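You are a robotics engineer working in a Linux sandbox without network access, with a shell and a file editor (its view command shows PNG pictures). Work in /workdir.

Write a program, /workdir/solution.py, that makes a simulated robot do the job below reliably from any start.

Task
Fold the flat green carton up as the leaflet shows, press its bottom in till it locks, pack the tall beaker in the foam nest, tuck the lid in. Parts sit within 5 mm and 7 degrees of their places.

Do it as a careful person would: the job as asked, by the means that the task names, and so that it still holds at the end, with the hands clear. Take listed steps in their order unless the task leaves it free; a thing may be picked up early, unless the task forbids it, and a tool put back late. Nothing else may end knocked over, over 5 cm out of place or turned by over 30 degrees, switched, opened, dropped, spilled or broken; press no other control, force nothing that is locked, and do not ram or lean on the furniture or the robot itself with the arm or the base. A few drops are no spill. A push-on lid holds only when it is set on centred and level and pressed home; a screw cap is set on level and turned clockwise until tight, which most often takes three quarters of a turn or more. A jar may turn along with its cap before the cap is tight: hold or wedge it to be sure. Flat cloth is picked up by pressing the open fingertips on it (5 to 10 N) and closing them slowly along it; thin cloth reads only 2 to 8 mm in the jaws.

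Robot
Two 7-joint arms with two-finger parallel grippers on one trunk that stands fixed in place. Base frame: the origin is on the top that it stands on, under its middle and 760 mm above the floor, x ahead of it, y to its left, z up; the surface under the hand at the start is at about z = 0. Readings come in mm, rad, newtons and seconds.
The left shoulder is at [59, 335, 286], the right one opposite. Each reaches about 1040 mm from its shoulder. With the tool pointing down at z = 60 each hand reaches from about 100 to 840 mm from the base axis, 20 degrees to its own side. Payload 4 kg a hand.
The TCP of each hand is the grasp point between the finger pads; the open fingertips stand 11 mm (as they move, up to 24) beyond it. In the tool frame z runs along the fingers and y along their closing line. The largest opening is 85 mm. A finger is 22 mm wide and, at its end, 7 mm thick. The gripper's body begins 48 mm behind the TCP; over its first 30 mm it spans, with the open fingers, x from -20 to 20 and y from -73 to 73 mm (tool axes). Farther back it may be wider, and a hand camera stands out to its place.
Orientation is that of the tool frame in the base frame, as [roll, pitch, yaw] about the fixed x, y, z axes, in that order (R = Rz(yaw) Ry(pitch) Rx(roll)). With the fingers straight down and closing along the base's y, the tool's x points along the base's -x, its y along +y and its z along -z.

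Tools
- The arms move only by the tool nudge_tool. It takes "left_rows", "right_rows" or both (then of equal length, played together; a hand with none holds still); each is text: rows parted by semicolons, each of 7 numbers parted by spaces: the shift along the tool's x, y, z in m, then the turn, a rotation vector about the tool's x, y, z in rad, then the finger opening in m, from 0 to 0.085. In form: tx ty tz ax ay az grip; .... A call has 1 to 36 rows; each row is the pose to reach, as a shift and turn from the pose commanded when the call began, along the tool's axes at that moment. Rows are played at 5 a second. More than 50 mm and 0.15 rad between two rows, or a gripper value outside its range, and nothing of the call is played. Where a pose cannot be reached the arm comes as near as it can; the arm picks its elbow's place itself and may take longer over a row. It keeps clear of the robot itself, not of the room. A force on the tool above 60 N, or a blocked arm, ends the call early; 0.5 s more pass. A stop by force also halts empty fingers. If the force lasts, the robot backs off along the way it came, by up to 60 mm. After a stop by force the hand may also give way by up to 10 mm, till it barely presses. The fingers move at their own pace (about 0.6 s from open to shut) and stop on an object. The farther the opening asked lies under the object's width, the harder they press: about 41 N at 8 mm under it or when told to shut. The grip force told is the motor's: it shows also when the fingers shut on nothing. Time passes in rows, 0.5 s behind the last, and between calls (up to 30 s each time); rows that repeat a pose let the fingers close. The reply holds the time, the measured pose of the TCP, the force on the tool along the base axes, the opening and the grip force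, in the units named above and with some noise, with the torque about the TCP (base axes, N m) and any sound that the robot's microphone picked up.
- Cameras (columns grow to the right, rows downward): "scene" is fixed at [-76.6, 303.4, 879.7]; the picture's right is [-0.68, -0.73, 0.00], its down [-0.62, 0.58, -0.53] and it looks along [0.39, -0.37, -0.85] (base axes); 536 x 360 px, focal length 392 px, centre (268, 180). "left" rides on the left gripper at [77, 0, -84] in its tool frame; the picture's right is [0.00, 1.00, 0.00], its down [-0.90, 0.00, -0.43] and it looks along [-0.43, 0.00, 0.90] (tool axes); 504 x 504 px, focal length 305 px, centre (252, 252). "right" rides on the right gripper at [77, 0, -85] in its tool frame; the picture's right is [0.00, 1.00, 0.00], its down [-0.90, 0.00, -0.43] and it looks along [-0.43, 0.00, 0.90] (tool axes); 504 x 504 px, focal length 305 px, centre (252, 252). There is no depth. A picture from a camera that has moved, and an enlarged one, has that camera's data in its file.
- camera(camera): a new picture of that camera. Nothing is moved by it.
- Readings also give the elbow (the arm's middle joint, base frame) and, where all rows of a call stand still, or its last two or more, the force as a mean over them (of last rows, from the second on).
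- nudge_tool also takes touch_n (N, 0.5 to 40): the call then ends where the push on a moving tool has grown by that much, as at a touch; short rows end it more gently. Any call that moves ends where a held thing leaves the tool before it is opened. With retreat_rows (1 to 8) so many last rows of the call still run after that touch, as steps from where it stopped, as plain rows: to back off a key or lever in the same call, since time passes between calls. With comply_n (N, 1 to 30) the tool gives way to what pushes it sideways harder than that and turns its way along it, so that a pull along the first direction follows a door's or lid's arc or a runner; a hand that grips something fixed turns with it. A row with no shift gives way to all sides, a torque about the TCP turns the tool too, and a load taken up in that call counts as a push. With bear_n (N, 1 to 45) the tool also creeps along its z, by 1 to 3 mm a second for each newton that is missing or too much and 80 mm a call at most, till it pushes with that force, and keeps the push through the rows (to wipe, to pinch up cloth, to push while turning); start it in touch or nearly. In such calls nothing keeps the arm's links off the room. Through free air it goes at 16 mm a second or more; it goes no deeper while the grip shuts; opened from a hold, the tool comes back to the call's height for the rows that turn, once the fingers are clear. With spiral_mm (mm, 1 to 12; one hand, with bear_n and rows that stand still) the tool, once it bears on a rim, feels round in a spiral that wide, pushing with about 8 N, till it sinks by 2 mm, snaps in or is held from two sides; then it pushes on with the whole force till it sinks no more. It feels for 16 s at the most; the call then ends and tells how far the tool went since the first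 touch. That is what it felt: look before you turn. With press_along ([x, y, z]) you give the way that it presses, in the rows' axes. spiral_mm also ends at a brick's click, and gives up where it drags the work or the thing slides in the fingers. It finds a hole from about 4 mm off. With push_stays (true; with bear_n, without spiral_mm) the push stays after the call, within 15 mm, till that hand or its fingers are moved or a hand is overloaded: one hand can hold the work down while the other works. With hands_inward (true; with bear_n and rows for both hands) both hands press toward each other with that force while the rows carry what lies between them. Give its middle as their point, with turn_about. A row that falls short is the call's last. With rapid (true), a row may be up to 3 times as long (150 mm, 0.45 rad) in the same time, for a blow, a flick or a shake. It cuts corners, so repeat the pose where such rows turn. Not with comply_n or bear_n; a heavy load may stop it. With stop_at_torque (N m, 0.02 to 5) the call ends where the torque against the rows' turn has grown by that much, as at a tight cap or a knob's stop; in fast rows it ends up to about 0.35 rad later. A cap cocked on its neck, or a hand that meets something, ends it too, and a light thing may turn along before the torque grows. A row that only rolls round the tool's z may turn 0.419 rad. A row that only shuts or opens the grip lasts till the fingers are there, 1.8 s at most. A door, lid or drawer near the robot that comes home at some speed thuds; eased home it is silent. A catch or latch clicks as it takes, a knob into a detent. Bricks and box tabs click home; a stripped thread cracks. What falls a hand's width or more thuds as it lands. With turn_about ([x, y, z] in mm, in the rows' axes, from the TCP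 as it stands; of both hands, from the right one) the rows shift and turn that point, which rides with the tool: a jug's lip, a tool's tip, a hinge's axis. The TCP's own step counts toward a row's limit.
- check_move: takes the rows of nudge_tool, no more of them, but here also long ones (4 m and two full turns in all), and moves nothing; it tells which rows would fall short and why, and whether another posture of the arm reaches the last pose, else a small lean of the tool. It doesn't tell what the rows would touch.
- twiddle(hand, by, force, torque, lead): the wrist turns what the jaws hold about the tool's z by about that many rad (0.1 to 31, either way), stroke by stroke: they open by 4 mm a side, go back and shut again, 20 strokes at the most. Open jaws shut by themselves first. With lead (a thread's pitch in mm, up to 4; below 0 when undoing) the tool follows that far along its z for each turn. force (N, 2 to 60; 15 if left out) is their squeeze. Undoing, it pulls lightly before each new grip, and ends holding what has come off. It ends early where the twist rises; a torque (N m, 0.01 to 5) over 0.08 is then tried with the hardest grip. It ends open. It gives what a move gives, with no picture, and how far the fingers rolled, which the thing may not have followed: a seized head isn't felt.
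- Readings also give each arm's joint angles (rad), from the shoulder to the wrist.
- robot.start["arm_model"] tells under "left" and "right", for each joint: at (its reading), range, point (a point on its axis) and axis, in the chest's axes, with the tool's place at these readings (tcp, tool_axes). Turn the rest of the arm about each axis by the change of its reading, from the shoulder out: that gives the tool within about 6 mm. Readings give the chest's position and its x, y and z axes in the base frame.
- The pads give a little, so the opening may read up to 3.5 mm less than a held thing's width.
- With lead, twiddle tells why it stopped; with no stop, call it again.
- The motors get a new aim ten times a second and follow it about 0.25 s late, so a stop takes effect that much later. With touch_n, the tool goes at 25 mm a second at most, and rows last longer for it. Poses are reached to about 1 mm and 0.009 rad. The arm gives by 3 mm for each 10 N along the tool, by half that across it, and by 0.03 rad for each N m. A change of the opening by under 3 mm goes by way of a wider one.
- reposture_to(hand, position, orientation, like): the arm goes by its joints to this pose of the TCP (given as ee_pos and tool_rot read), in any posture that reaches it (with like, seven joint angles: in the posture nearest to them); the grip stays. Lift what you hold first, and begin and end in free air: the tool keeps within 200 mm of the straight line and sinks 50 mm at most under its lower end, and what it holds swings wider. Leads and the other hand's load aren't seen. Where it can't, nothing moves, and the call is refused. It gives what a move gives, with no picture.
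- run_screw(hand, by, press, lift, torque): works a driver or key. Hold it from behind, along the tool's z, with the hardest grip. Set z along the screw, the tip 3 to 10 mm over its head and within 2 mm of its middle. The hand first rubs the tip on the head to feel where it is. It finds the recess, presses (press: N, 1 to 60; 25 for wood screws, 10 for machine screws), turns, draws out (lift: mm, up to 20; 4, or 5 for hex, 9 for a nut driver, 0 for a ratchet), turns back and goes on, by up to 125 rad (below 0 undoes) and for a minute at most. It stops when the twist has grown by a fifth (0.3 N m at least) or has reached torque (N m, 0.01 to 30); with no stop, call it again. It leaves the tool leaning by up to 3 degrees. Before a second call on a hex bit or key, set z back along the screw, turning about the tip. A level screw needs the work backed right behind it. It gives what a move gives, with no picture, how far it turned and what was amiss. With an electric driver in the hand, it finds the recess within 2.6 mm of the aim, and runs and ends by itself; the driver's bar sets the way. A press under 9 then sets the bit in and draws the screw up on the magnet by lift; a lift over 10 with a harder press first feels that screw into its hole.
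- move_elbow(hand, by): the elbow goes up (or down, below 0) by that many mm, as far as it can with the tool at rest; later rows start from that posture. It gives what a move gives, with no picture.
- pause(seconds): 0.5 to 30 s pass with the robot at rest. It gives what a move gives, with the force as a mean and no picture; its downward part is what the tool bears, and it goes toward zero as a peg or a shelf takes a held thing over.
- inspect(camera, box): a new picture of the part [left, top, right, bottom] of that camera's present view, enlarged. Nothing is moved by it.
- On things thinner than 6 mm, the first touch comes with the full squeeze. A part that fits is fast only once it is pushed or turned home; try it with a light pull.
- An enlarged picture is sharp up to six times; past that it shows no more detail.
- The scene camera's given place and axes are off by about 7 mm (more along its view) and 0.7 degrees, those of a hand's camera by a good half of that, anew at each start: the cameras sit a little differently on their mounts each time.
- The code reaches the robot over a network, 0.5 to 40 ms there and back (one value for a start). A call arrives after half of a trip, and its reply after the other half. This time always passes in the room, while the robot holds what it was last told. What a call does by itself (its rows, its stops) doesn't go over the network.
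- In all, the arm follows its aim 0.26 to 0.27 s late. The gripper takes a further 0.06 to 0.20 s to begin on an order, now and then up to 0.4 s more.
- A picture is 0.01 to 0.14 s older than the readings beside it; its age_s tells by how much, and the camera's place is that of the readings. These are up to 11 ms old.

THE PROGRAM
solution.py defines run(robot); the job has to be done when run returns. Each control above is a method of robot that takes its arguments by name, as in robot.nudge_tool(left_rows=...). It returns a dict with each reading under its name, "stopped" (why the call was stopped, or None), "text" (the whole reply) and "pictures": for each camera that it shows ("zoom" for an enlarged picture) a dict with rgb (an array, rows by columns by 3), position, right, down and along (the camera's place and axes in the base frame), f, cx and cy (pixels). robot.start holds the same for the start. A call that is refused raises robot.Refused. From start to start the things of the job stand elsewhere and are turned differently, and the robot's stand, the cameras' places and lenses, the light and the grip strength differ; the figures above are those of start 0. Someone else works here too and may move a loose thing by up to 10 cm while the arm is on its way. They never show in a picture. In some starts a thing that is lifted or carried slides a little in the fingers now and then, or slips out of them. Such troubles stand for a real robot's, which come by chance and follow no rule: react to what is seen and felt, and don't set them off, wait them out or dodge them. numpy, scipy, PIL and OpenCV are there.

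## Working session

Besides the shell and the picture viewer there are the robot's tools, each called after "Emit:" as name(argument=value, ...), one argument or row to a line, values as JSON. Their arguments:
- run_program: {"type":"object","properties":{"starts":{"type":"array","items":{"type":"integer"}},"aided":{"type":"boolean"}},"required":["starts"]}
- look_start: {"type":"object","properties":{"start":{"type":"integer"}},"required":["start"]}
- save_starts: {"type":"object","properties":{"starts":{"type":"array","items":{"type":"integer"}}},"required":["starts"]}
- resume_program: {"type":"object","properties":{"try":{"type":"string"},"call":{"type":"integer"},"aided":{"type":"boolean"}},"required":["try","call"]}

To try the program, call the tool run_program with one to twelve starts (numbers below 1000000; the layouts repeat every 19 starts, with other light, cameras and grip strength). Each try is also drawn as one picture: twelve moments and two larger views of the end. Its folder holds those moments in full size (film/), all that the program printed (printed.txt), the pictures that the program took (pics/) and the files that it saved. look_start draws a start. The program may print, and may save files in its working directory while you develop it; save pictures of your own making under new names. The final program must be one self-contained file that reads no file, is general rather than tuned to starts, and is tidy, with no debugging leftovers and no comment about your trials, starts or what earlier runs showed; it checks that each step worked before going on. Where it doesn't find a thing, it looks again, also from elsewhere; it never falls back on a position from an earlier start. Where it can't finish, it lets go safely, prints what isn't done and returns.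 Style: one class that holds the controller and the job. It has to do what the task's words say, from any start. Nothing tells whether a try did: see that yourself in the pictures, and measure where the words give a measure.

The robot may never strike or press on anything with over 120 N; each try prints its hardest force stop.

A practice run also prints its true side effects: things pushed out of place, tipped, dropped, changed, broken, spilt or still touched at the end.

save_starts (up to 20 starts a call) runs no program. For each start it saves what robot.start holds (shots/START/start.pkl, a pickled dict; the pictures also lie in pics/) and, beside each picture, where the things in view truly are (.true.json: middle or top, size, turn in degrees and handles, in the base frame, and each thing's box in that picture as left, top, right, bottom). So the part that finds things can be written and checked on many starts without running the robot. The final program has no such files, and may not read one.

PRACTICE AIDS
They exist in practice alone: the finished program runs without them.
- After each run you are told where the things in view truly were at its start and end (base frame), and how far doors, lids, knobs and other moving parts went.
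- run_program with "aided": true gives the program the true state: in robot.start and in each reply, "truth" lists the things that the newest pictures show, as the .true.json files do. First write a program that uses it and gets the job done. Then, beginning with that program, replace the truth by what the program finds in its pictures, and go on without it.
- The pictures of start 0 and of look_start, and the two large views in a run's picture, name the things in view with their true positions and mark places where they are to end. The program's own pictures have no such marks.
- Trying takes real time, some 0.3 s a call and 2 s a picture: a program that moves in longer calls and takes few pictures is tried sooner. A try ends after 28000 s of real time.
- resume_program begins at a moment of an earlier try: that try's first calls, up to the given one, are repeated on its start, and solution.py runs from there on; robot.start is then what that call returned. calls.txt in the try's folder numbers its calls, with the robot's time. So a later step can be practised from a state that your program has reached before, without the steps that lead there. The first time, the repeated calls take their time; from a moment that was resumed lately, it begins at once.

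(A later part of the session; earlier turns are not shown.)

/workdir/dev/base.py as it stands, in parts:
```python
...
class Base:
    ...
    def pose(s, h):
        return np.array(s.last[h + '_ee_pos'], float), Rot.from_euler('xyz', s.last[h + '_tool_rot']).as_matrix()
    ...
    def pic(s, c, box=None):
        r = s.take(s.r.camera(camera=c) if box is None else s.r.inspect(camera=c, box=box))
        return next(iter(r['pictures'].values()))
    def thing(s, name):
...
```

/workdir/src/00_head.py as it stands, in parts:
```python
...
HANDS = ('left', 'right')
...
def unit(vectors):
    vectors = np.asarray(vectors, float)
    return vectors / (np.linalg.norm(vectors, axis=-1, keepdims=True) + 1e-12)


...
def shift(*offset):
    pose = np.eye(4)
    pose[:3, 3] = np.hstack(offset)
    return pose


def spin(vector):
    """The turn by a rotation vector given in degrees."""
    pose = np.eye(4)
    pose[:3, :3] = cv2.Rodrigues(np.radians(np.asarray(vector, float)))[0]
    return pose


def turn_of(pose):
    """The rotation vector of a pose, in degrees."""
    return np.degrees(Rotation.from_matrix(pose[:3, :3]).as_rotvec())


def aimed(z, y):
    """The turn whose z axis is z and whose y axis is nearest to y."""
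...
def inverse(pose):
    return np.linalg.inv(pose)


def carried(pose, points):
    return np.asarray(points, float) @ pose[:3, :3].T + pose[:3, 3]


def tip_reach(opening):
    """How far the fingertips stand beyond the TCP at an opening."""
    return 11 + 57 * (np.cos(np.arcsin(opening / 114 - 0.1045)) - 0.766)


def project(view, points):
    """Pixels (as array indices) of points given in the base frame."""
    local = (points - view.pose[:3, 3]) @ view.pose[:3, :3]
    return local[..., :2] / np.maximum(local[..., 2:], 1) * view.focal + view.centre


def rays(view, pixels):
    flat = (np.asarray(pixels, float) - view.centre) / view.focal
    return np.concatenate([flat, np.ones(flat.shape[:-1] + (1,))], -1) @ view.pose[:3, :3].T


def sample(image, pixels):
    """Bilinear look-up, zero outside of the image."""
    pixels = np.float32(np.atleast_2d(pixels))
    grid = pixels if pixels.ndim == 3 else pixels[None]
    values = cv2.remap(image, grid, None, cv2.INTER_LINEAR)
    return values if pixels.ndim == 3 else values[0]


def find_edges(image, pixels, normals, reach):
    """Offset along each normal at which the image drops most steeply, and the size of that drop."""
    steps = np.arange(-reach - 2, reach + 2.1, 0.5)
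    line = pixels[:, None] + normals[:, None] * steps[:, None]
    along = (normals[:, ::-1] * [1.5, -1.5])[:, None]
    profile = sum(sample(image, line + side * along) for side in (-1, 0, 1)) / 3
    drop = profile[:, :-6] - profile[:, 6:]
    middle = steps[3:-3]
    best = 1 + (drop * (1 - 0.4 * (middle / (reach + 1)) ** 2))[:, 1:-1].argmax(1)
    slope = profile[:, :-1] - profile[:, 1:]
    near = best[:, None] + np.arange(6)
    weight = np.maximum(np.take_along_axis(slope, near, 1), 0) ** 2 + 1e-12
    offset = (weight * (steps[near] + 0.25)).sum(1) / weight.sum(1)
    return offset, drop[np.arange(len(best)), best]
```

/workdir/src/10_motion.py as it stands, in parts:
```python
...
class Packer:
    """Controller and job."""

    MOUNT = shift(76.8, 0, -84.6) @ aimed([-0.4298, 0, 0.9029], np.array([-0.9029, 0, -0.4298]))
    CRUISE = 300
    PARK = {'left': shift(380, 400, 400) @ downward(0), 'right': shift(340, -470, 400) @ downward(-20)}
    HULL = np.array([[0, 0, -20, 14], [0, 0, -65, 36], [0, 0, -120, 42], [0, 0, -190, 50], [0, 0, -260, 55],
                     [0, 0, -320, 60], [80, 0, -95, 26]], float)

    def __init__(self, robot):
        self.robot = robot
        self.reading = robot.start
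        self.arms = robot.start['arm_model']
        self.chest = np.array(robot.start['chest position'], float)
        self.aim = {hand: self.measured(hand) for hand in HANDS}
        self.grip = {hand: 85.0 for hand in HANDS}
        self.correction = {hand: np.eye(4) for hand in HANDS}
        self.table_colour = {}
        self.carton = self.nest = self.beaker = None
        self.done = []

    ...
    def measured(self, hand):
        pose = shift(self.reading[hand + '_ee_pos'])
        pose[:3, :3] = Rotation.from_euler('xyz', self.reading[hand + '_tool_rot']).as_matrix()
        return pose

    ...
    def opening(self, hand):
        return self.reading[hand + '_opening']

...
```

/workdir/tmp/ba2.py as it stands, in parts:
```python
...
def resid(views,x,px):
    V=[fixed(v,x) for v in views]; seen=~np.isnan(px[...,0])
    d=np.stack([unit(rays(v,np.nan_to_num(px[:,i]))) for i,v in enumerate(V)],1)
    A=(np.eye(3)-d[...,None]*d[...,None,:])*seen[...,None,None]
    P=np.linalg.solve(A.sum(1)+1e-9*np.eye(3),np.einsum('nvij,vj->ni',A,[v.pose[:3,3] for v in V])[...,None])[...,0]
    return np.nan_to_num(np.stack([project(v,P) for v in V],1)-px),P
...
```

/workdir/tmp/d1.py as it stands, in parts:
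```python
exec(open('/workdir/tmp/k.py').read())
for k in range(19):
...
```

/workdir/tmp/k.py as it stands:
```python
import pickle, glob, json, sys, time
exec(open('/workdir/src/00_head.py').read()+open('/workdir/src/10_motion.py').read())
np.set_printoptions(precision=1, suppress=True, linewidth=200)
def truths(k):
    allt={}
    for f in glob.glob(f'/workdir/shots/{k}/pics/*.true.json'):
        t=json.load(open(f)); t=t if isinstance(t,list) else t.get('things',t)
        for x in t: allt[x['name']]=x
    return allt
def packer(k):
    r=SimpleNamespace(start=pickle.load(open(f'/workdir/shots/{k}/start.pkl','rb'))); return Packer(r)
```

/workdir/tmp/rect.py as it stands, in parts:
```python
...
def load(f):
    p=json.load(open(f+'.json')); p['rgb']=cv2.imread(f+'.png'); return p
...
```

View /workdir/tmp/m.png

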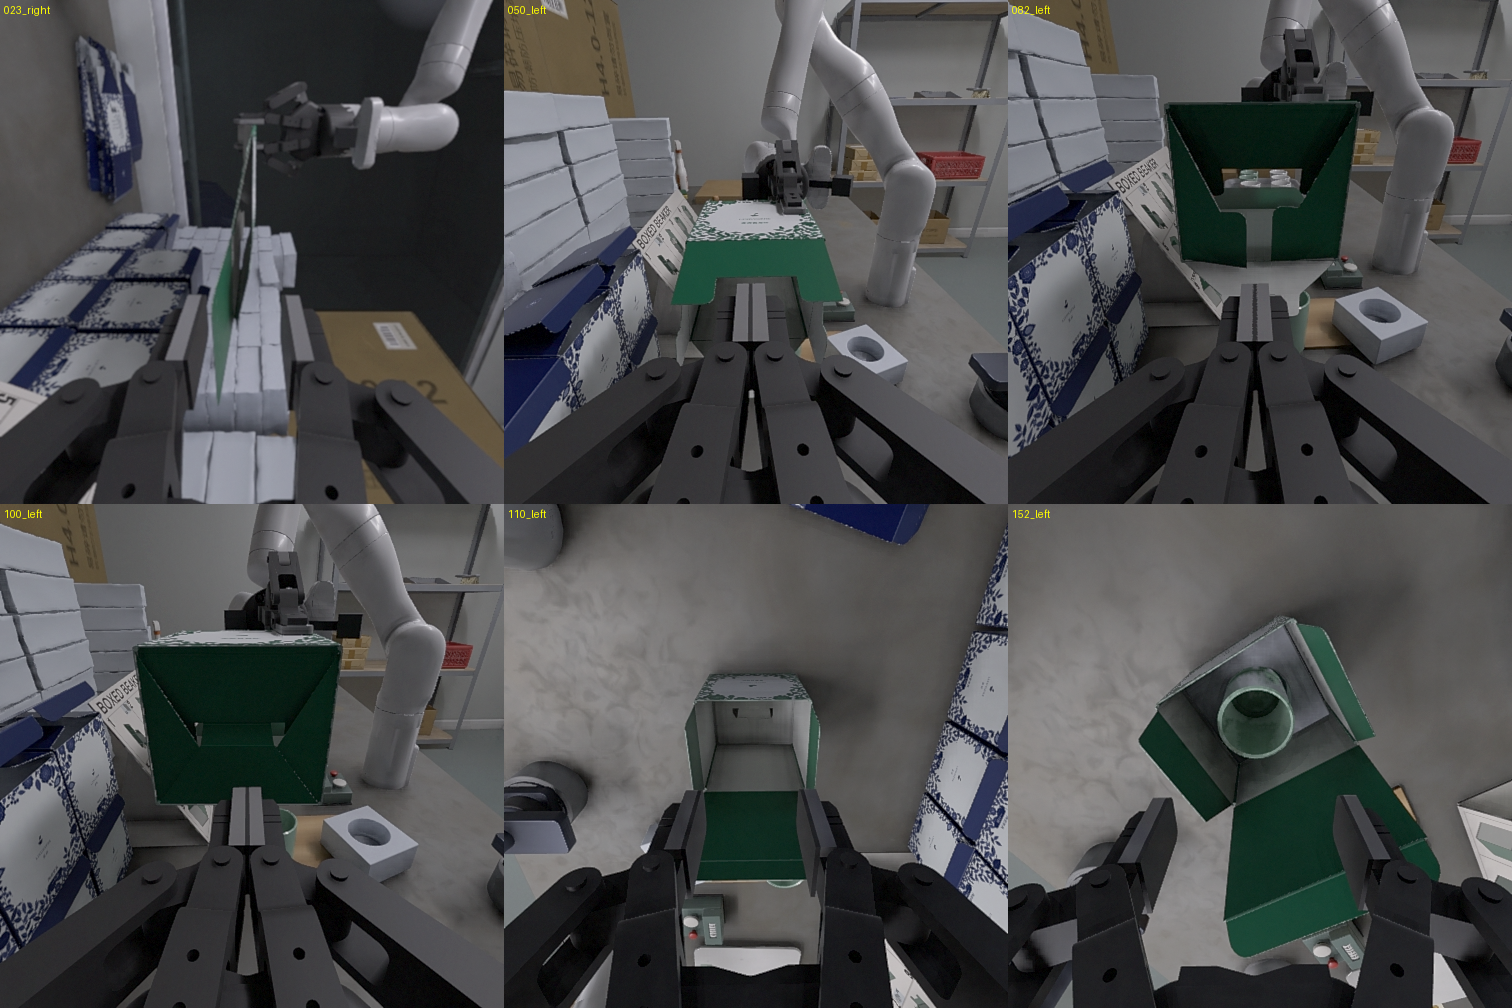

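```bash
cd /workdir && cat > src/20_sight.py <<'EOF'

    # ------------------------------------------------------------------ pictures

    def look(self, hand):
        """A new picture of a hand's camera."""
        picture = self.robot.camera(camera=hand)['pictures'][hand]
        given = shift(picture['position']) @ aimed(picture['along'], np.array(picture['down'], float))
        view = SimpleNamespace(hand=hand, rgb=np.asarray(picture['rgb']), given=given, focal=picture['f'],
                               centre=np.array([picture['cx'], picture['cy']]) - 0.5, opening=self.opening(hand),
                               other=self.measured(HANDS[hand == 'left']))
        return self.develop(view) if hand in self.table_colour else view

    def develop(self, view):
        """Adds the corrected pose, the colour channels and the part that the own fingers leave free."""
        view.pose = view.given @ self.correction[view.hand]
        logs = np.log(np.float32(view.rgb) / np.float32(self.table_colour[view.hand]) + 0.08)
        view.green = logs @ np.float32([-0.75, 1, -0.25])
        view.blue = logs @ np.float32([-0.5, -0.5, 1])
        view.light = logs.mean(2)
        own = SimpleNamespace(pose=self.MOUNT @ self.correction[view.hand], focal=view.focal, centre=view.centre)
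        view.clear = np.ones(view.light.shape, np.float32)
        half, tip = view.opening / 2, tip_reach(view.opening)
        for side in (-1, 1):
            for part in (((12, half - 1, half + 9, tip + 1), (12, half - 1, half + 15, tip - 32)),
                         ((20, half - 2, half + 24, tip - 36), (20, 0, half / 2 + 60, -58))):
                corners = [(x, side * y, z) for width, inner, outer, z in part
                           for x in (-width, width) for y in (inner, outer)]
                cv2.fillConvexPoly(view.clear, cv2.convexHull(np.int32(project(own, np.array(corners)))), 0)
        return view

    @staticmethod
    def triangulate(views, poses, tracks):
        """The points that the tracks of pixels show, and the pixel errors that are left."""
        cameras = [SimpleNamespace(pose=pose, focal=view.focal, centre=view.centre) for view, pose in zip(views, poses)]
        ways = np.stack([unit(rays(camera, np.nan_to_num(tracks[:, k]))) for k, camera in enumerate(cameras)], 1)
        across = (np.eye(3) - ways[..., None] * ways[..., None, :]) * ~np.isnan(tracks[..., :1, None])
        sums = np.einsum('nvij,vj->ni', across, [pose[:3, 3] for pose in poses])
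        points = np.linalg.solve(across.sum(1) + 1e-9 * np.eye(3), sums[..., None])[..., 0]
        return points, np.nan_to_num(np.stack([project(camera, points) for camera in cameras], 1) - tracks)

    def match(self, views):
        """Pixels of the same features in several views, NaN where a view lacks one."""
        finder, features, groups = cv2.SIFT_create(1500, contrastThreshold=0.015), [], []
        for view in views:
            keys, marks = finder.detectAndCompute(cv2.cvtColor(view.rgb, cv2.COLOR_RGB2GRAY), np.uint8(view.clear))
            features.append((np.array([key.pt for key in keys]) - 0.25, np.sqrt(marks / marks.sum(1, keepdims=True))))
        for i, j in itertools.combinations(range(len(views)), 2):
            likeness = features[i][1] @ features[j][1].T
            partner, gap = likeness.argmax(1), 1 - np.sort(likeness, 1)[:, -2:]
            kept = np.flatnonzero((likeness.argmax(0)[partner] == np.arange(len(partner)))
                                  & (gap[:, 1] < 0.72 * gap[:, 0]))
            pairs = np.stack([features[i][0][kept], features[j][0][partner[kept]]], 1)
            points, errors = self.triangulate((views[i], views[j]), (views[i].given, views[j].given), pairs)
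            for k in kept[(abs(errors).max((1, 2), initial=0) < 8) & (abs(points[:, 2] - 90) < 170)]:
                new = {(i, k), (j, partner[k])}
                groups = [group for group in groups if not group & new] + [
                    new.union(*(group for group in groups if group & new))]
        tracks = np.full((len(groups), len(views), 2), np.nan)
        for track, group in zip(tracks, groups):
            for i, k in group:
                track[i] = features[i][0][k]
        return tracks

    def calibrate(self, views):
        """Finds how a camera sits on its mount: features must meet in space, the open pads lie on their edges."""
        tracks = self.match(views)
        seen = ~np.isnan(tracks[..., 0])

        def change(x):
            return shift(x[:3]) @ spin(x[3:6] / 5)

        def feature_errors(x):
            poses = [view.given @ change(x) @ change(own) for view, own in zip(views, x[6:].reshape(-1, 6))]
            return np.r_[self.triangulate(views, poses, tracks)[1][seen].ravel(), 0.05 * x[:6], 2 * x[6:]]

        def pad_pixels(x, points):
            own = SimpleNamespace(pose=self.MOUNT @ change(x), focal=views[0].focal, centre=views[0].centre)
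            return project(own, points)

        edges = [((-11, side * 42.65, z), Z, (-1, -side, 0)) for side in (-1, 1) for z in np.linspace(-18, 3, 10)]
        edges += [((x, side * 42.65, 11), X, (0, -side, 1)) for side in (-1, 1) for x in np.linspace(-7, 7, 10)]
        points, along, outward = (np.array(part, float) for part in zip(*edges))
        darkness = -np.mean([view.light for view in views], 0)
        x = least_squares(feature_errors, np.zeros(6 + 6 * len(views)), loss='cauchy', max_nfev=15).x
        for reach in (7, 3, 2):
            pixels = pad_pixels(x, points)
            normals = edge_normals(pixels, pad_pixels(x, points + along), pad_pixels(x, points + outward))
            offset, drop = find_edges(darkness, pixels, normals, reach)
            x = least_squares(lambda x: np.r_[feature_errors(x), (drop > 0.1) * (
                ((pad_pixels(x, points) - pixels) * normals).sum(1) - offset)],
                x, loss='cauchy', f_scale=reach / 5, max_nfev=15).x
        self.correction[views[0].hand] = change(x)

    def balance(self, views):
        """Takes the commonest colour in front of the robot, the table's, as this camera's grey."""
        colours = []
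        for view in views:
            pixels = project(SimpleNamespace(pose=view.given, focal=view.focal, centre=view.centre), self.TABLE)
            inside = (pixels > 1).all(-1) & (pixels < [502, 290]).all(-1)
            colours.append(sample(np.float32(view.rgb), pixels)[inside])
        logs = np.log(np.vstack(colours) + 2)
        mode = np.median(logs, 0)
        for width in (0.15, 0.08, 0.05, 0.03):
            apart = logs - mode
            level = apart.mean(1, keepdims=True)
            weight = np.exp(-((apart - level) ** 2).sum(1) / width ** 2 - (level[:, 0] / 0.3) ** 2)
            mode = weight @ logs / weight.sum()
        self.table_colour[views[0].hand] = np.exp(mode) - 2

    def free_table(self, views):
        """For each cell of TABLE how far it is from the nearest one that is not bare table or under the flat carton."""
        bare, shown = 0, 0
        for view in views:
            pixels = project(view, self.TABLE)
            green, blue, light = (sample(cv2.blur(own, (5, 5)), pixels) for own in (view.green, view.blue, view.light))
            clear = sample(view.clear, pixels) > 0.99
            bare += clear & (np.hypot(green, blue) < 0.075) & (light > -0.9) & (light < 0.42)
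            shown += clear
        free = (bare > 0.34 * shown) & (bare >= np.minimum(shown, 2))
        if self.carton is not None and self.carton.pose[2, 2] > 0.9:
            local = carried(inverse(self.carton.pose), self.TABLE)
            free |= inside(self.FOOTPRINT * 1.04, local[..., :2])
        free = cv2.morphologyEx(np.uint8(free), cv2.MORPH_CLOSE, np.ones((3, 3)))
        return cv2.distanceTransform(free, cv2.DIST_L2, 5) * 5

    def room(self, free, points):
        """How much bare table there is round these points."""
        return sample(free, (points[..., 1::-1] - self.TABLE[0, 0, 1::-1]) / 5)
EOF
python3 - <<'EOF'
import re
s=open('/workdir/src/00_head.py').read()
s=s.replace('''def find_edges(''','''def inside(polygon, points):
    """Which points lie in a polygon."""
    x, y = points[..., :1], points[..., 1:2]
    (x0, y0), (x1, y1) = polygon.T, np.roll(polygon, 1, 0).T
    return (((y0 > y) != (y1 > y)) & (x < x0 + (y - y0) * (x1 - x0) / (y1 - y0 + 1e-9))).sum(-1) % 2 == 1


def edge_normals(pixels, along, outward):
    """Unit normals of edges through pixels and along, pointing to the side of outward."""
    normals = unit(along - pixels)[:, ::-1] * [1, -1]
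    return normals * np.sign(((outward - pixels) * normals).sum(1, keepdims=True))


def find_edges(''')
open('/workdir/src/00_head.py','w').write(s)
s=open('/workdir/src/10_motion.py').read()
s=s.replace('''[80, 0, -95, 26]], float)
''','''[80, 0, -95, 26]], float)
    TABLE = np.stack(np.meshgrid(np.arange(40, 640, 5.), np.arange(-400, 640, 5.), 0, indexing='ij'), -1)[:, :, 0]
    FOOTPRINT = np.array([(-152, 178), (-42, 178), (-42, 103), (55, 103), (55, -126), (-126, -126), (-152, -110)], float)
''')
open('/workdir/src/10_motion.py','w').write(s)
s=open('/workdir/src/20_sight.py').read()
s=s.replace('''            inside = (pixels > 1).all(-1) & (pixels < [502, 290]).all(-1)
            colours.append(sample(np.float32(view.rgb), pixels)[inside])''','''            shown = (pixels > 1).all(-1) & (pixels < [502, 290]).all(-1)
            colours.append(sample(np.float32(view.rgb), pixels)[shown])''')
open('/workdir/src/20_sight.py','w').write(s)
s=open('/workdir/tmp/k.py').read()
s=s.replace("exec(open('/workdir/src/00_head.py').read()+open('/workdir/src/10_motion.py').read())","exec(''.join(open(f).read() for f in sorted(glob.glob('/workdir/src/[0-8]*.py'))))\nfrom PIL import Image")
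open('/workdir/tmp/k.py','w').write(s)
EOF
cat > tmp/d2.py <<'EOF'
exec(open('/workdir/tmp/k.py').read())
rowsI=[]
for k in (3,4,18):
    p=packer(k); S=pickle.load(open(f'runs/030_start{k}/shots.pkl','rb')); V=[]
    for s in S:
        p.robot.camera=lambda camera:{'pictures':{camera:s['pic']}}
        V.append(p.look(s['cam']))
    for h in HANDS:
        W=[v for v in V if v.hand==h]; p.balance(W); [p.develop(v) for v in W]; t=time.time(); p.calibrate(W); [p.develop(v) for v in W]
        print(k,h,p.table_colour[h],p.correction[h][:3,3],turn_of(p.correction[h])*10,round(time.time()-t,1),[round(float(np.median(v.light[:250])),2) for v in W])
    t=truths(k)['green beaker carton']; p.carton=SimpleNamespace(pose=shift(t['centre'])@spin(Z*t['yaw'])@shift(96.8,0,9))
    F=p.free_table(V)
    a=np.uint8(np.clip(F*3+(F>0)*60,0,255))[::-1,::-1]; a=cv2.resize(np.dstack([a]*3),(504,291),interpolation=0)
    v=V[2]; im=(v.rgb*(.5+.5*v.clear[...,None])*1.5).clip(0,255).astype('uint8')
    rowsI.append(np.vstack([a,im]))
Image.fromarray(np.hstack(rowsI)).save('tmp/m.png')
EOF
python3 tmp/d2.py
```

```text
3 left [52.  55.1 56.8] [ 4.2 -0.2  7.8] [-2.8  0.2 -3.7] 1.1 [0.06, 0.06, -0.01, -0.06]
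3 right [56.3 59.9 60.8] [ 4.1  3.4 -8.8] [-2.  -3.6 -0.3] 1.3 [0.11, 0.2, 0.19, -0.02]
4 left [67.9 66.1 64.6] [0.2 0.4 3.8] [-1.9 -2.9  2.6] 1.2 [0.04, 0.14, 0.05, -0.31]
4 right [63.4 64.3 66. ] [-0.5 -1.4  0.1] [ 1.4 -1.2 -2.4] 1.0 [0.07, 0.11, 0.27, -0.06]
18 left [67.6 72.3 77.4] [-2.9  1.5 -3.4] [-2.8  1.3  1.5] 0.9 [0.07, 0.09, 0.02, -0.18]
18 right [67.9 70.8 73.2] [ 0.9 -1.5  8.3] [ 2.9 -0.2 -1.8] 1.0 [0.19, 0.05, 0.28, 0.04]
```

View /workdir/tmp/m.png

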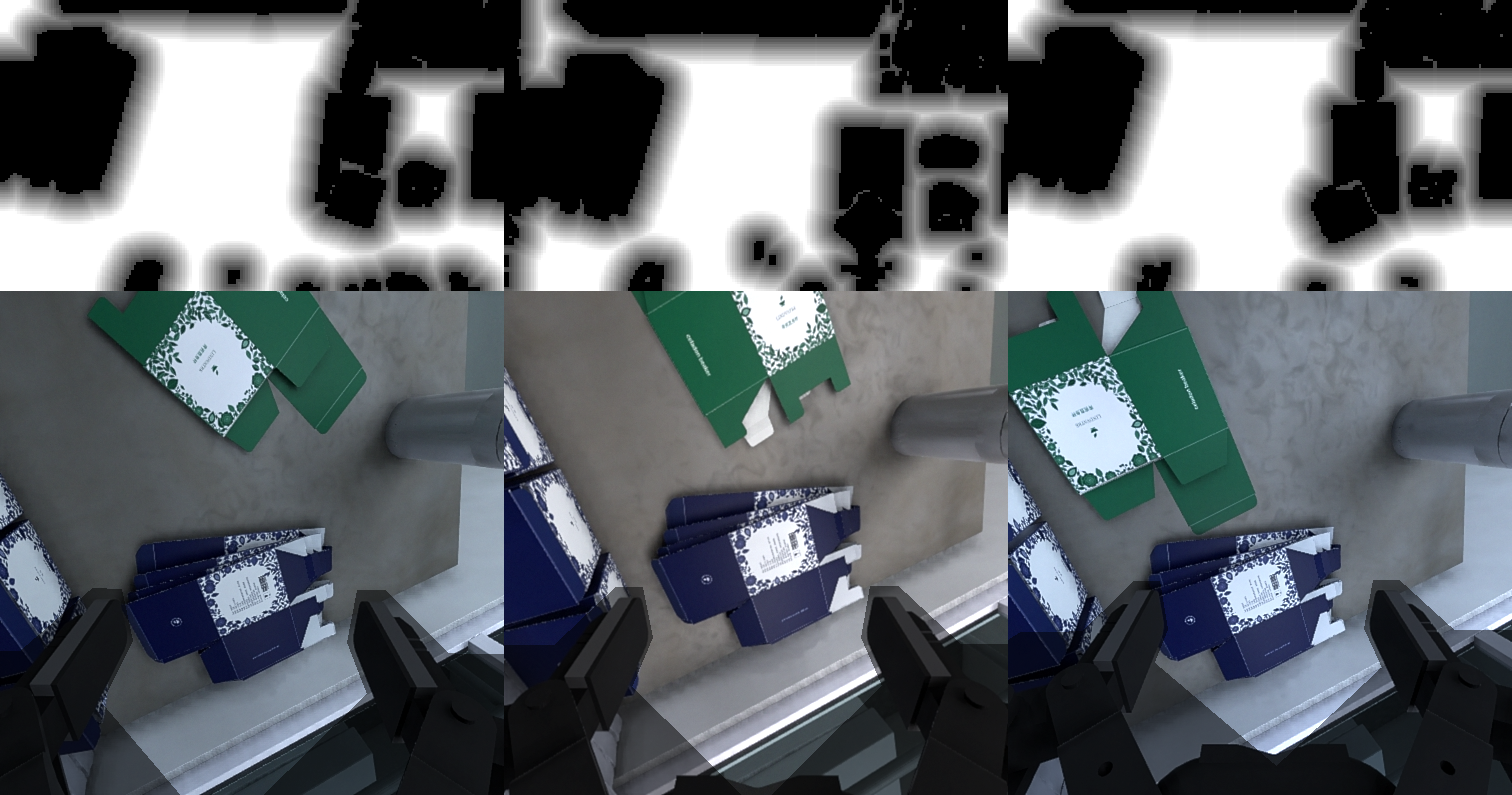

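```bash
cd /workdir && df -h . | tail -1; ls runs/016_start0/pics | tail -3; tail -2 runs/016_start0/calls.txt | cut -c1-150; cat runs/016_start0/pics/100_left.json | cut -c1-400; python3 - <<'EOF'
import json,glob
for f in glob.glob('/workdir/runs/0*/pics/*.true.json')[:1]: print(f)
import pickle
S=pickle.load(open('/workdir/runs/030_start3/shots.pkl','rb'))
seen=set()
for s in S:
    for t in s['truth']:
        if (t['name'].startswith('green') or t['name'] in('tall beaker',)) and t['name'] not in seen: seen.add(t['name']); print(t)
EOF
grep -h "wall" runs/016_start0/printed.txt | tail -1; cat runs/021_start0/printed.txt | cut -c1-200 | grep -v "^    .* t " | tail -22
```

```text
/dev/vda        252G  1.6G   80G   2% /
085_left.png
100_left.json
100_left.png
75 96.8 s nudge_tool
76 96.8 s camera
{"position": [396.1, 254.3, 366.0], "right": [-0.9993, 0.0383, 0.0088], "down": [0.0095, 0.4518, -0.8921], "along": [-0.0381, -0.8913, -0.4518], "f": 305.2, "cx": 252.0, "cy": 252.0, "age_s": 0.039}
{'name': 'green beaker carton', 'centre': [271.0, 124.0, 0.0], 'size': [107.0, 120.0, 1.0], 'yaw': 34.0, 'tilt': 0, 'foot_top_z': [0.0, 1.0]}
{'name': 'tall beaker', 'centre': [478.0, -95.0, 50.0], 'size': [58.0, 58.0, 92.0], 'yaw': 85.0, 'tilt': 41, 'foot_top_z': [-7.0, 108.0]}
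{'name': 'green beaker carton first dust flap', 'centre': [312.0, 248.0, 4.0], 'handles': [[302.0, 258.0, 4.0]], 'moves': 'turns', 'axis': [0.82, 0.56, 0.07], 'pivot': [321.0, 230.0, 4.0], 'now': -0.0, 'shut_open': [90.0, 0.0]}
{'name': 'green beaker carton tuck flap', 'centre': [176.0, 262.0, 0.0], 'handles': [[175.0, 263.0, 0.0]], 'moves': 'turns', 'axis': [0.82, 0.57, 0.0], 'pivot': [181.0, 254.0, 0.0], 'now': 0.0, 'shut_open': [90.0, 0.0]}
{'name': 'green beaker carton lid', 'centre': [209.0, 214.0, 0.0], 'handles': [[186.0, 247.0, 0.0]], 'moves': 'turns', 'axis': [0.82, 0.57, 0.0], 'pivot': [237.0, 173.0, 0.0], 'now': 0.0, 'shut_open': [90.0, 0.0]}
{'name': 'green beaker carton second dust flap', 'centre': [224.0, 188.0, 6.0], 'handles': [[214.0, 197.0, 6.0]], 'moves': 'turns', 'axis': [-0.82, -0.56, -0.07], 'pivot': [233.0, 169.0, 6.0], 'now': 0.0, 'shut_open': [90.0, 0.0]}
    rel t 96.8 wall 89.0 {'first dust': -1.8, 'first hooked': 95.2, 'lid': -2.5, 'notched': 95.6, 'second hooked': 95.4, 'tongue': 94.3} [([391.0, 32.0, 245.0], 177.0, 1)]
[0.5, 0.4, 0.1]
    foam nest  ([197.0, -94.0, 32.0], -68.0, 0) [-0.07, -0.07, -0.34] 16.2 []
    foam nest  ([301.0, 127.0, 198.0], 0.0, 1) [0.11, -0.6, -1.05] 16.2 []
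[-0.7 38.4 29.8]
    foam nest 50 ([301.0, 128.0, 171.0], 0.0, 5) [-0.4, -0.7, -0.6] 16.2 []
    foam nest 26 ([300.0, 127.0, 147.0], 0.0, 5) [0.0, 1.0, 0.6] 16.2 []
    foam nest 26 ([301.0, 119.0, 147.0], 0.0, 5) [-0.1, 0.0, 0.2] 16.2 []
    foam nest 15 ([301.0, 120.0, 135.0], 0.0, 1) [-0.2, 0.2, 1.0] 16.2 []
    foam nest -8 ([301.0, 121.0, 113.0], 0.0, 1) [0.4, -0.3, -0.3] 16.2 []
    foam nest open ([301.0, 123.0, 28.0], 1.0, 2) [-0.12, -0.23, -0.17] 40.0 []
    foam nest up ([301.0, 123.0, 28.0], 1.0, 2) [0.6, 0.7, -0.3] 40.0 []
    tall beaker  ([344.0, -71.0, 54.0], -138.0, 0) [0.0, -0.05, -0.39] 79.8 []
    tall beaker up ([343.0, -72.0, 317.0], -138.0, 0) [-0.04, 0.27, -1.02] 56.6 []
  OFF left [ 0.9 -2.7  2.9] 0.3 []
    tall beaker  ([303.0, 119.0, 181.0], -78.0, 1) [0.6, 0.09, -2.24] 56.6 []
    foam nest  ([301.0, 123.0, 28.0], 1.0, 2) [0.6, 0.09, -2.24] 56.6 []
[-0.3  0.3 41.9]
    tall beaker -10 ([299.0, 123.0, 109.0], -78.0, 1) [-0.3, -0.8, -0.2] 56.6 []
STOP stopped in row 6 (left hand): the force on the tool changed by as much as was asked; the commanded pose now lies on the row's line, as far along as the tool got
    tall beaker -40 ([301.0, 123.0, 92.0], -78.0, 1) [0.3, 0.2, -1.8] 56.6 ["stopped in row 6 (left hand): the force on the tool changed by as much as was asked; the commanded pose now lies on the row
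    tall beaker open ([299.0, 123.0, 62.0], -75.0, 2) [-0.09, 0.04, -0.25] 66.4 []
    tall beaker up ([299.0, 123.0, 61.0], -75.0, 2) [0.1, 0.3, 0.0] 66.4 []
```

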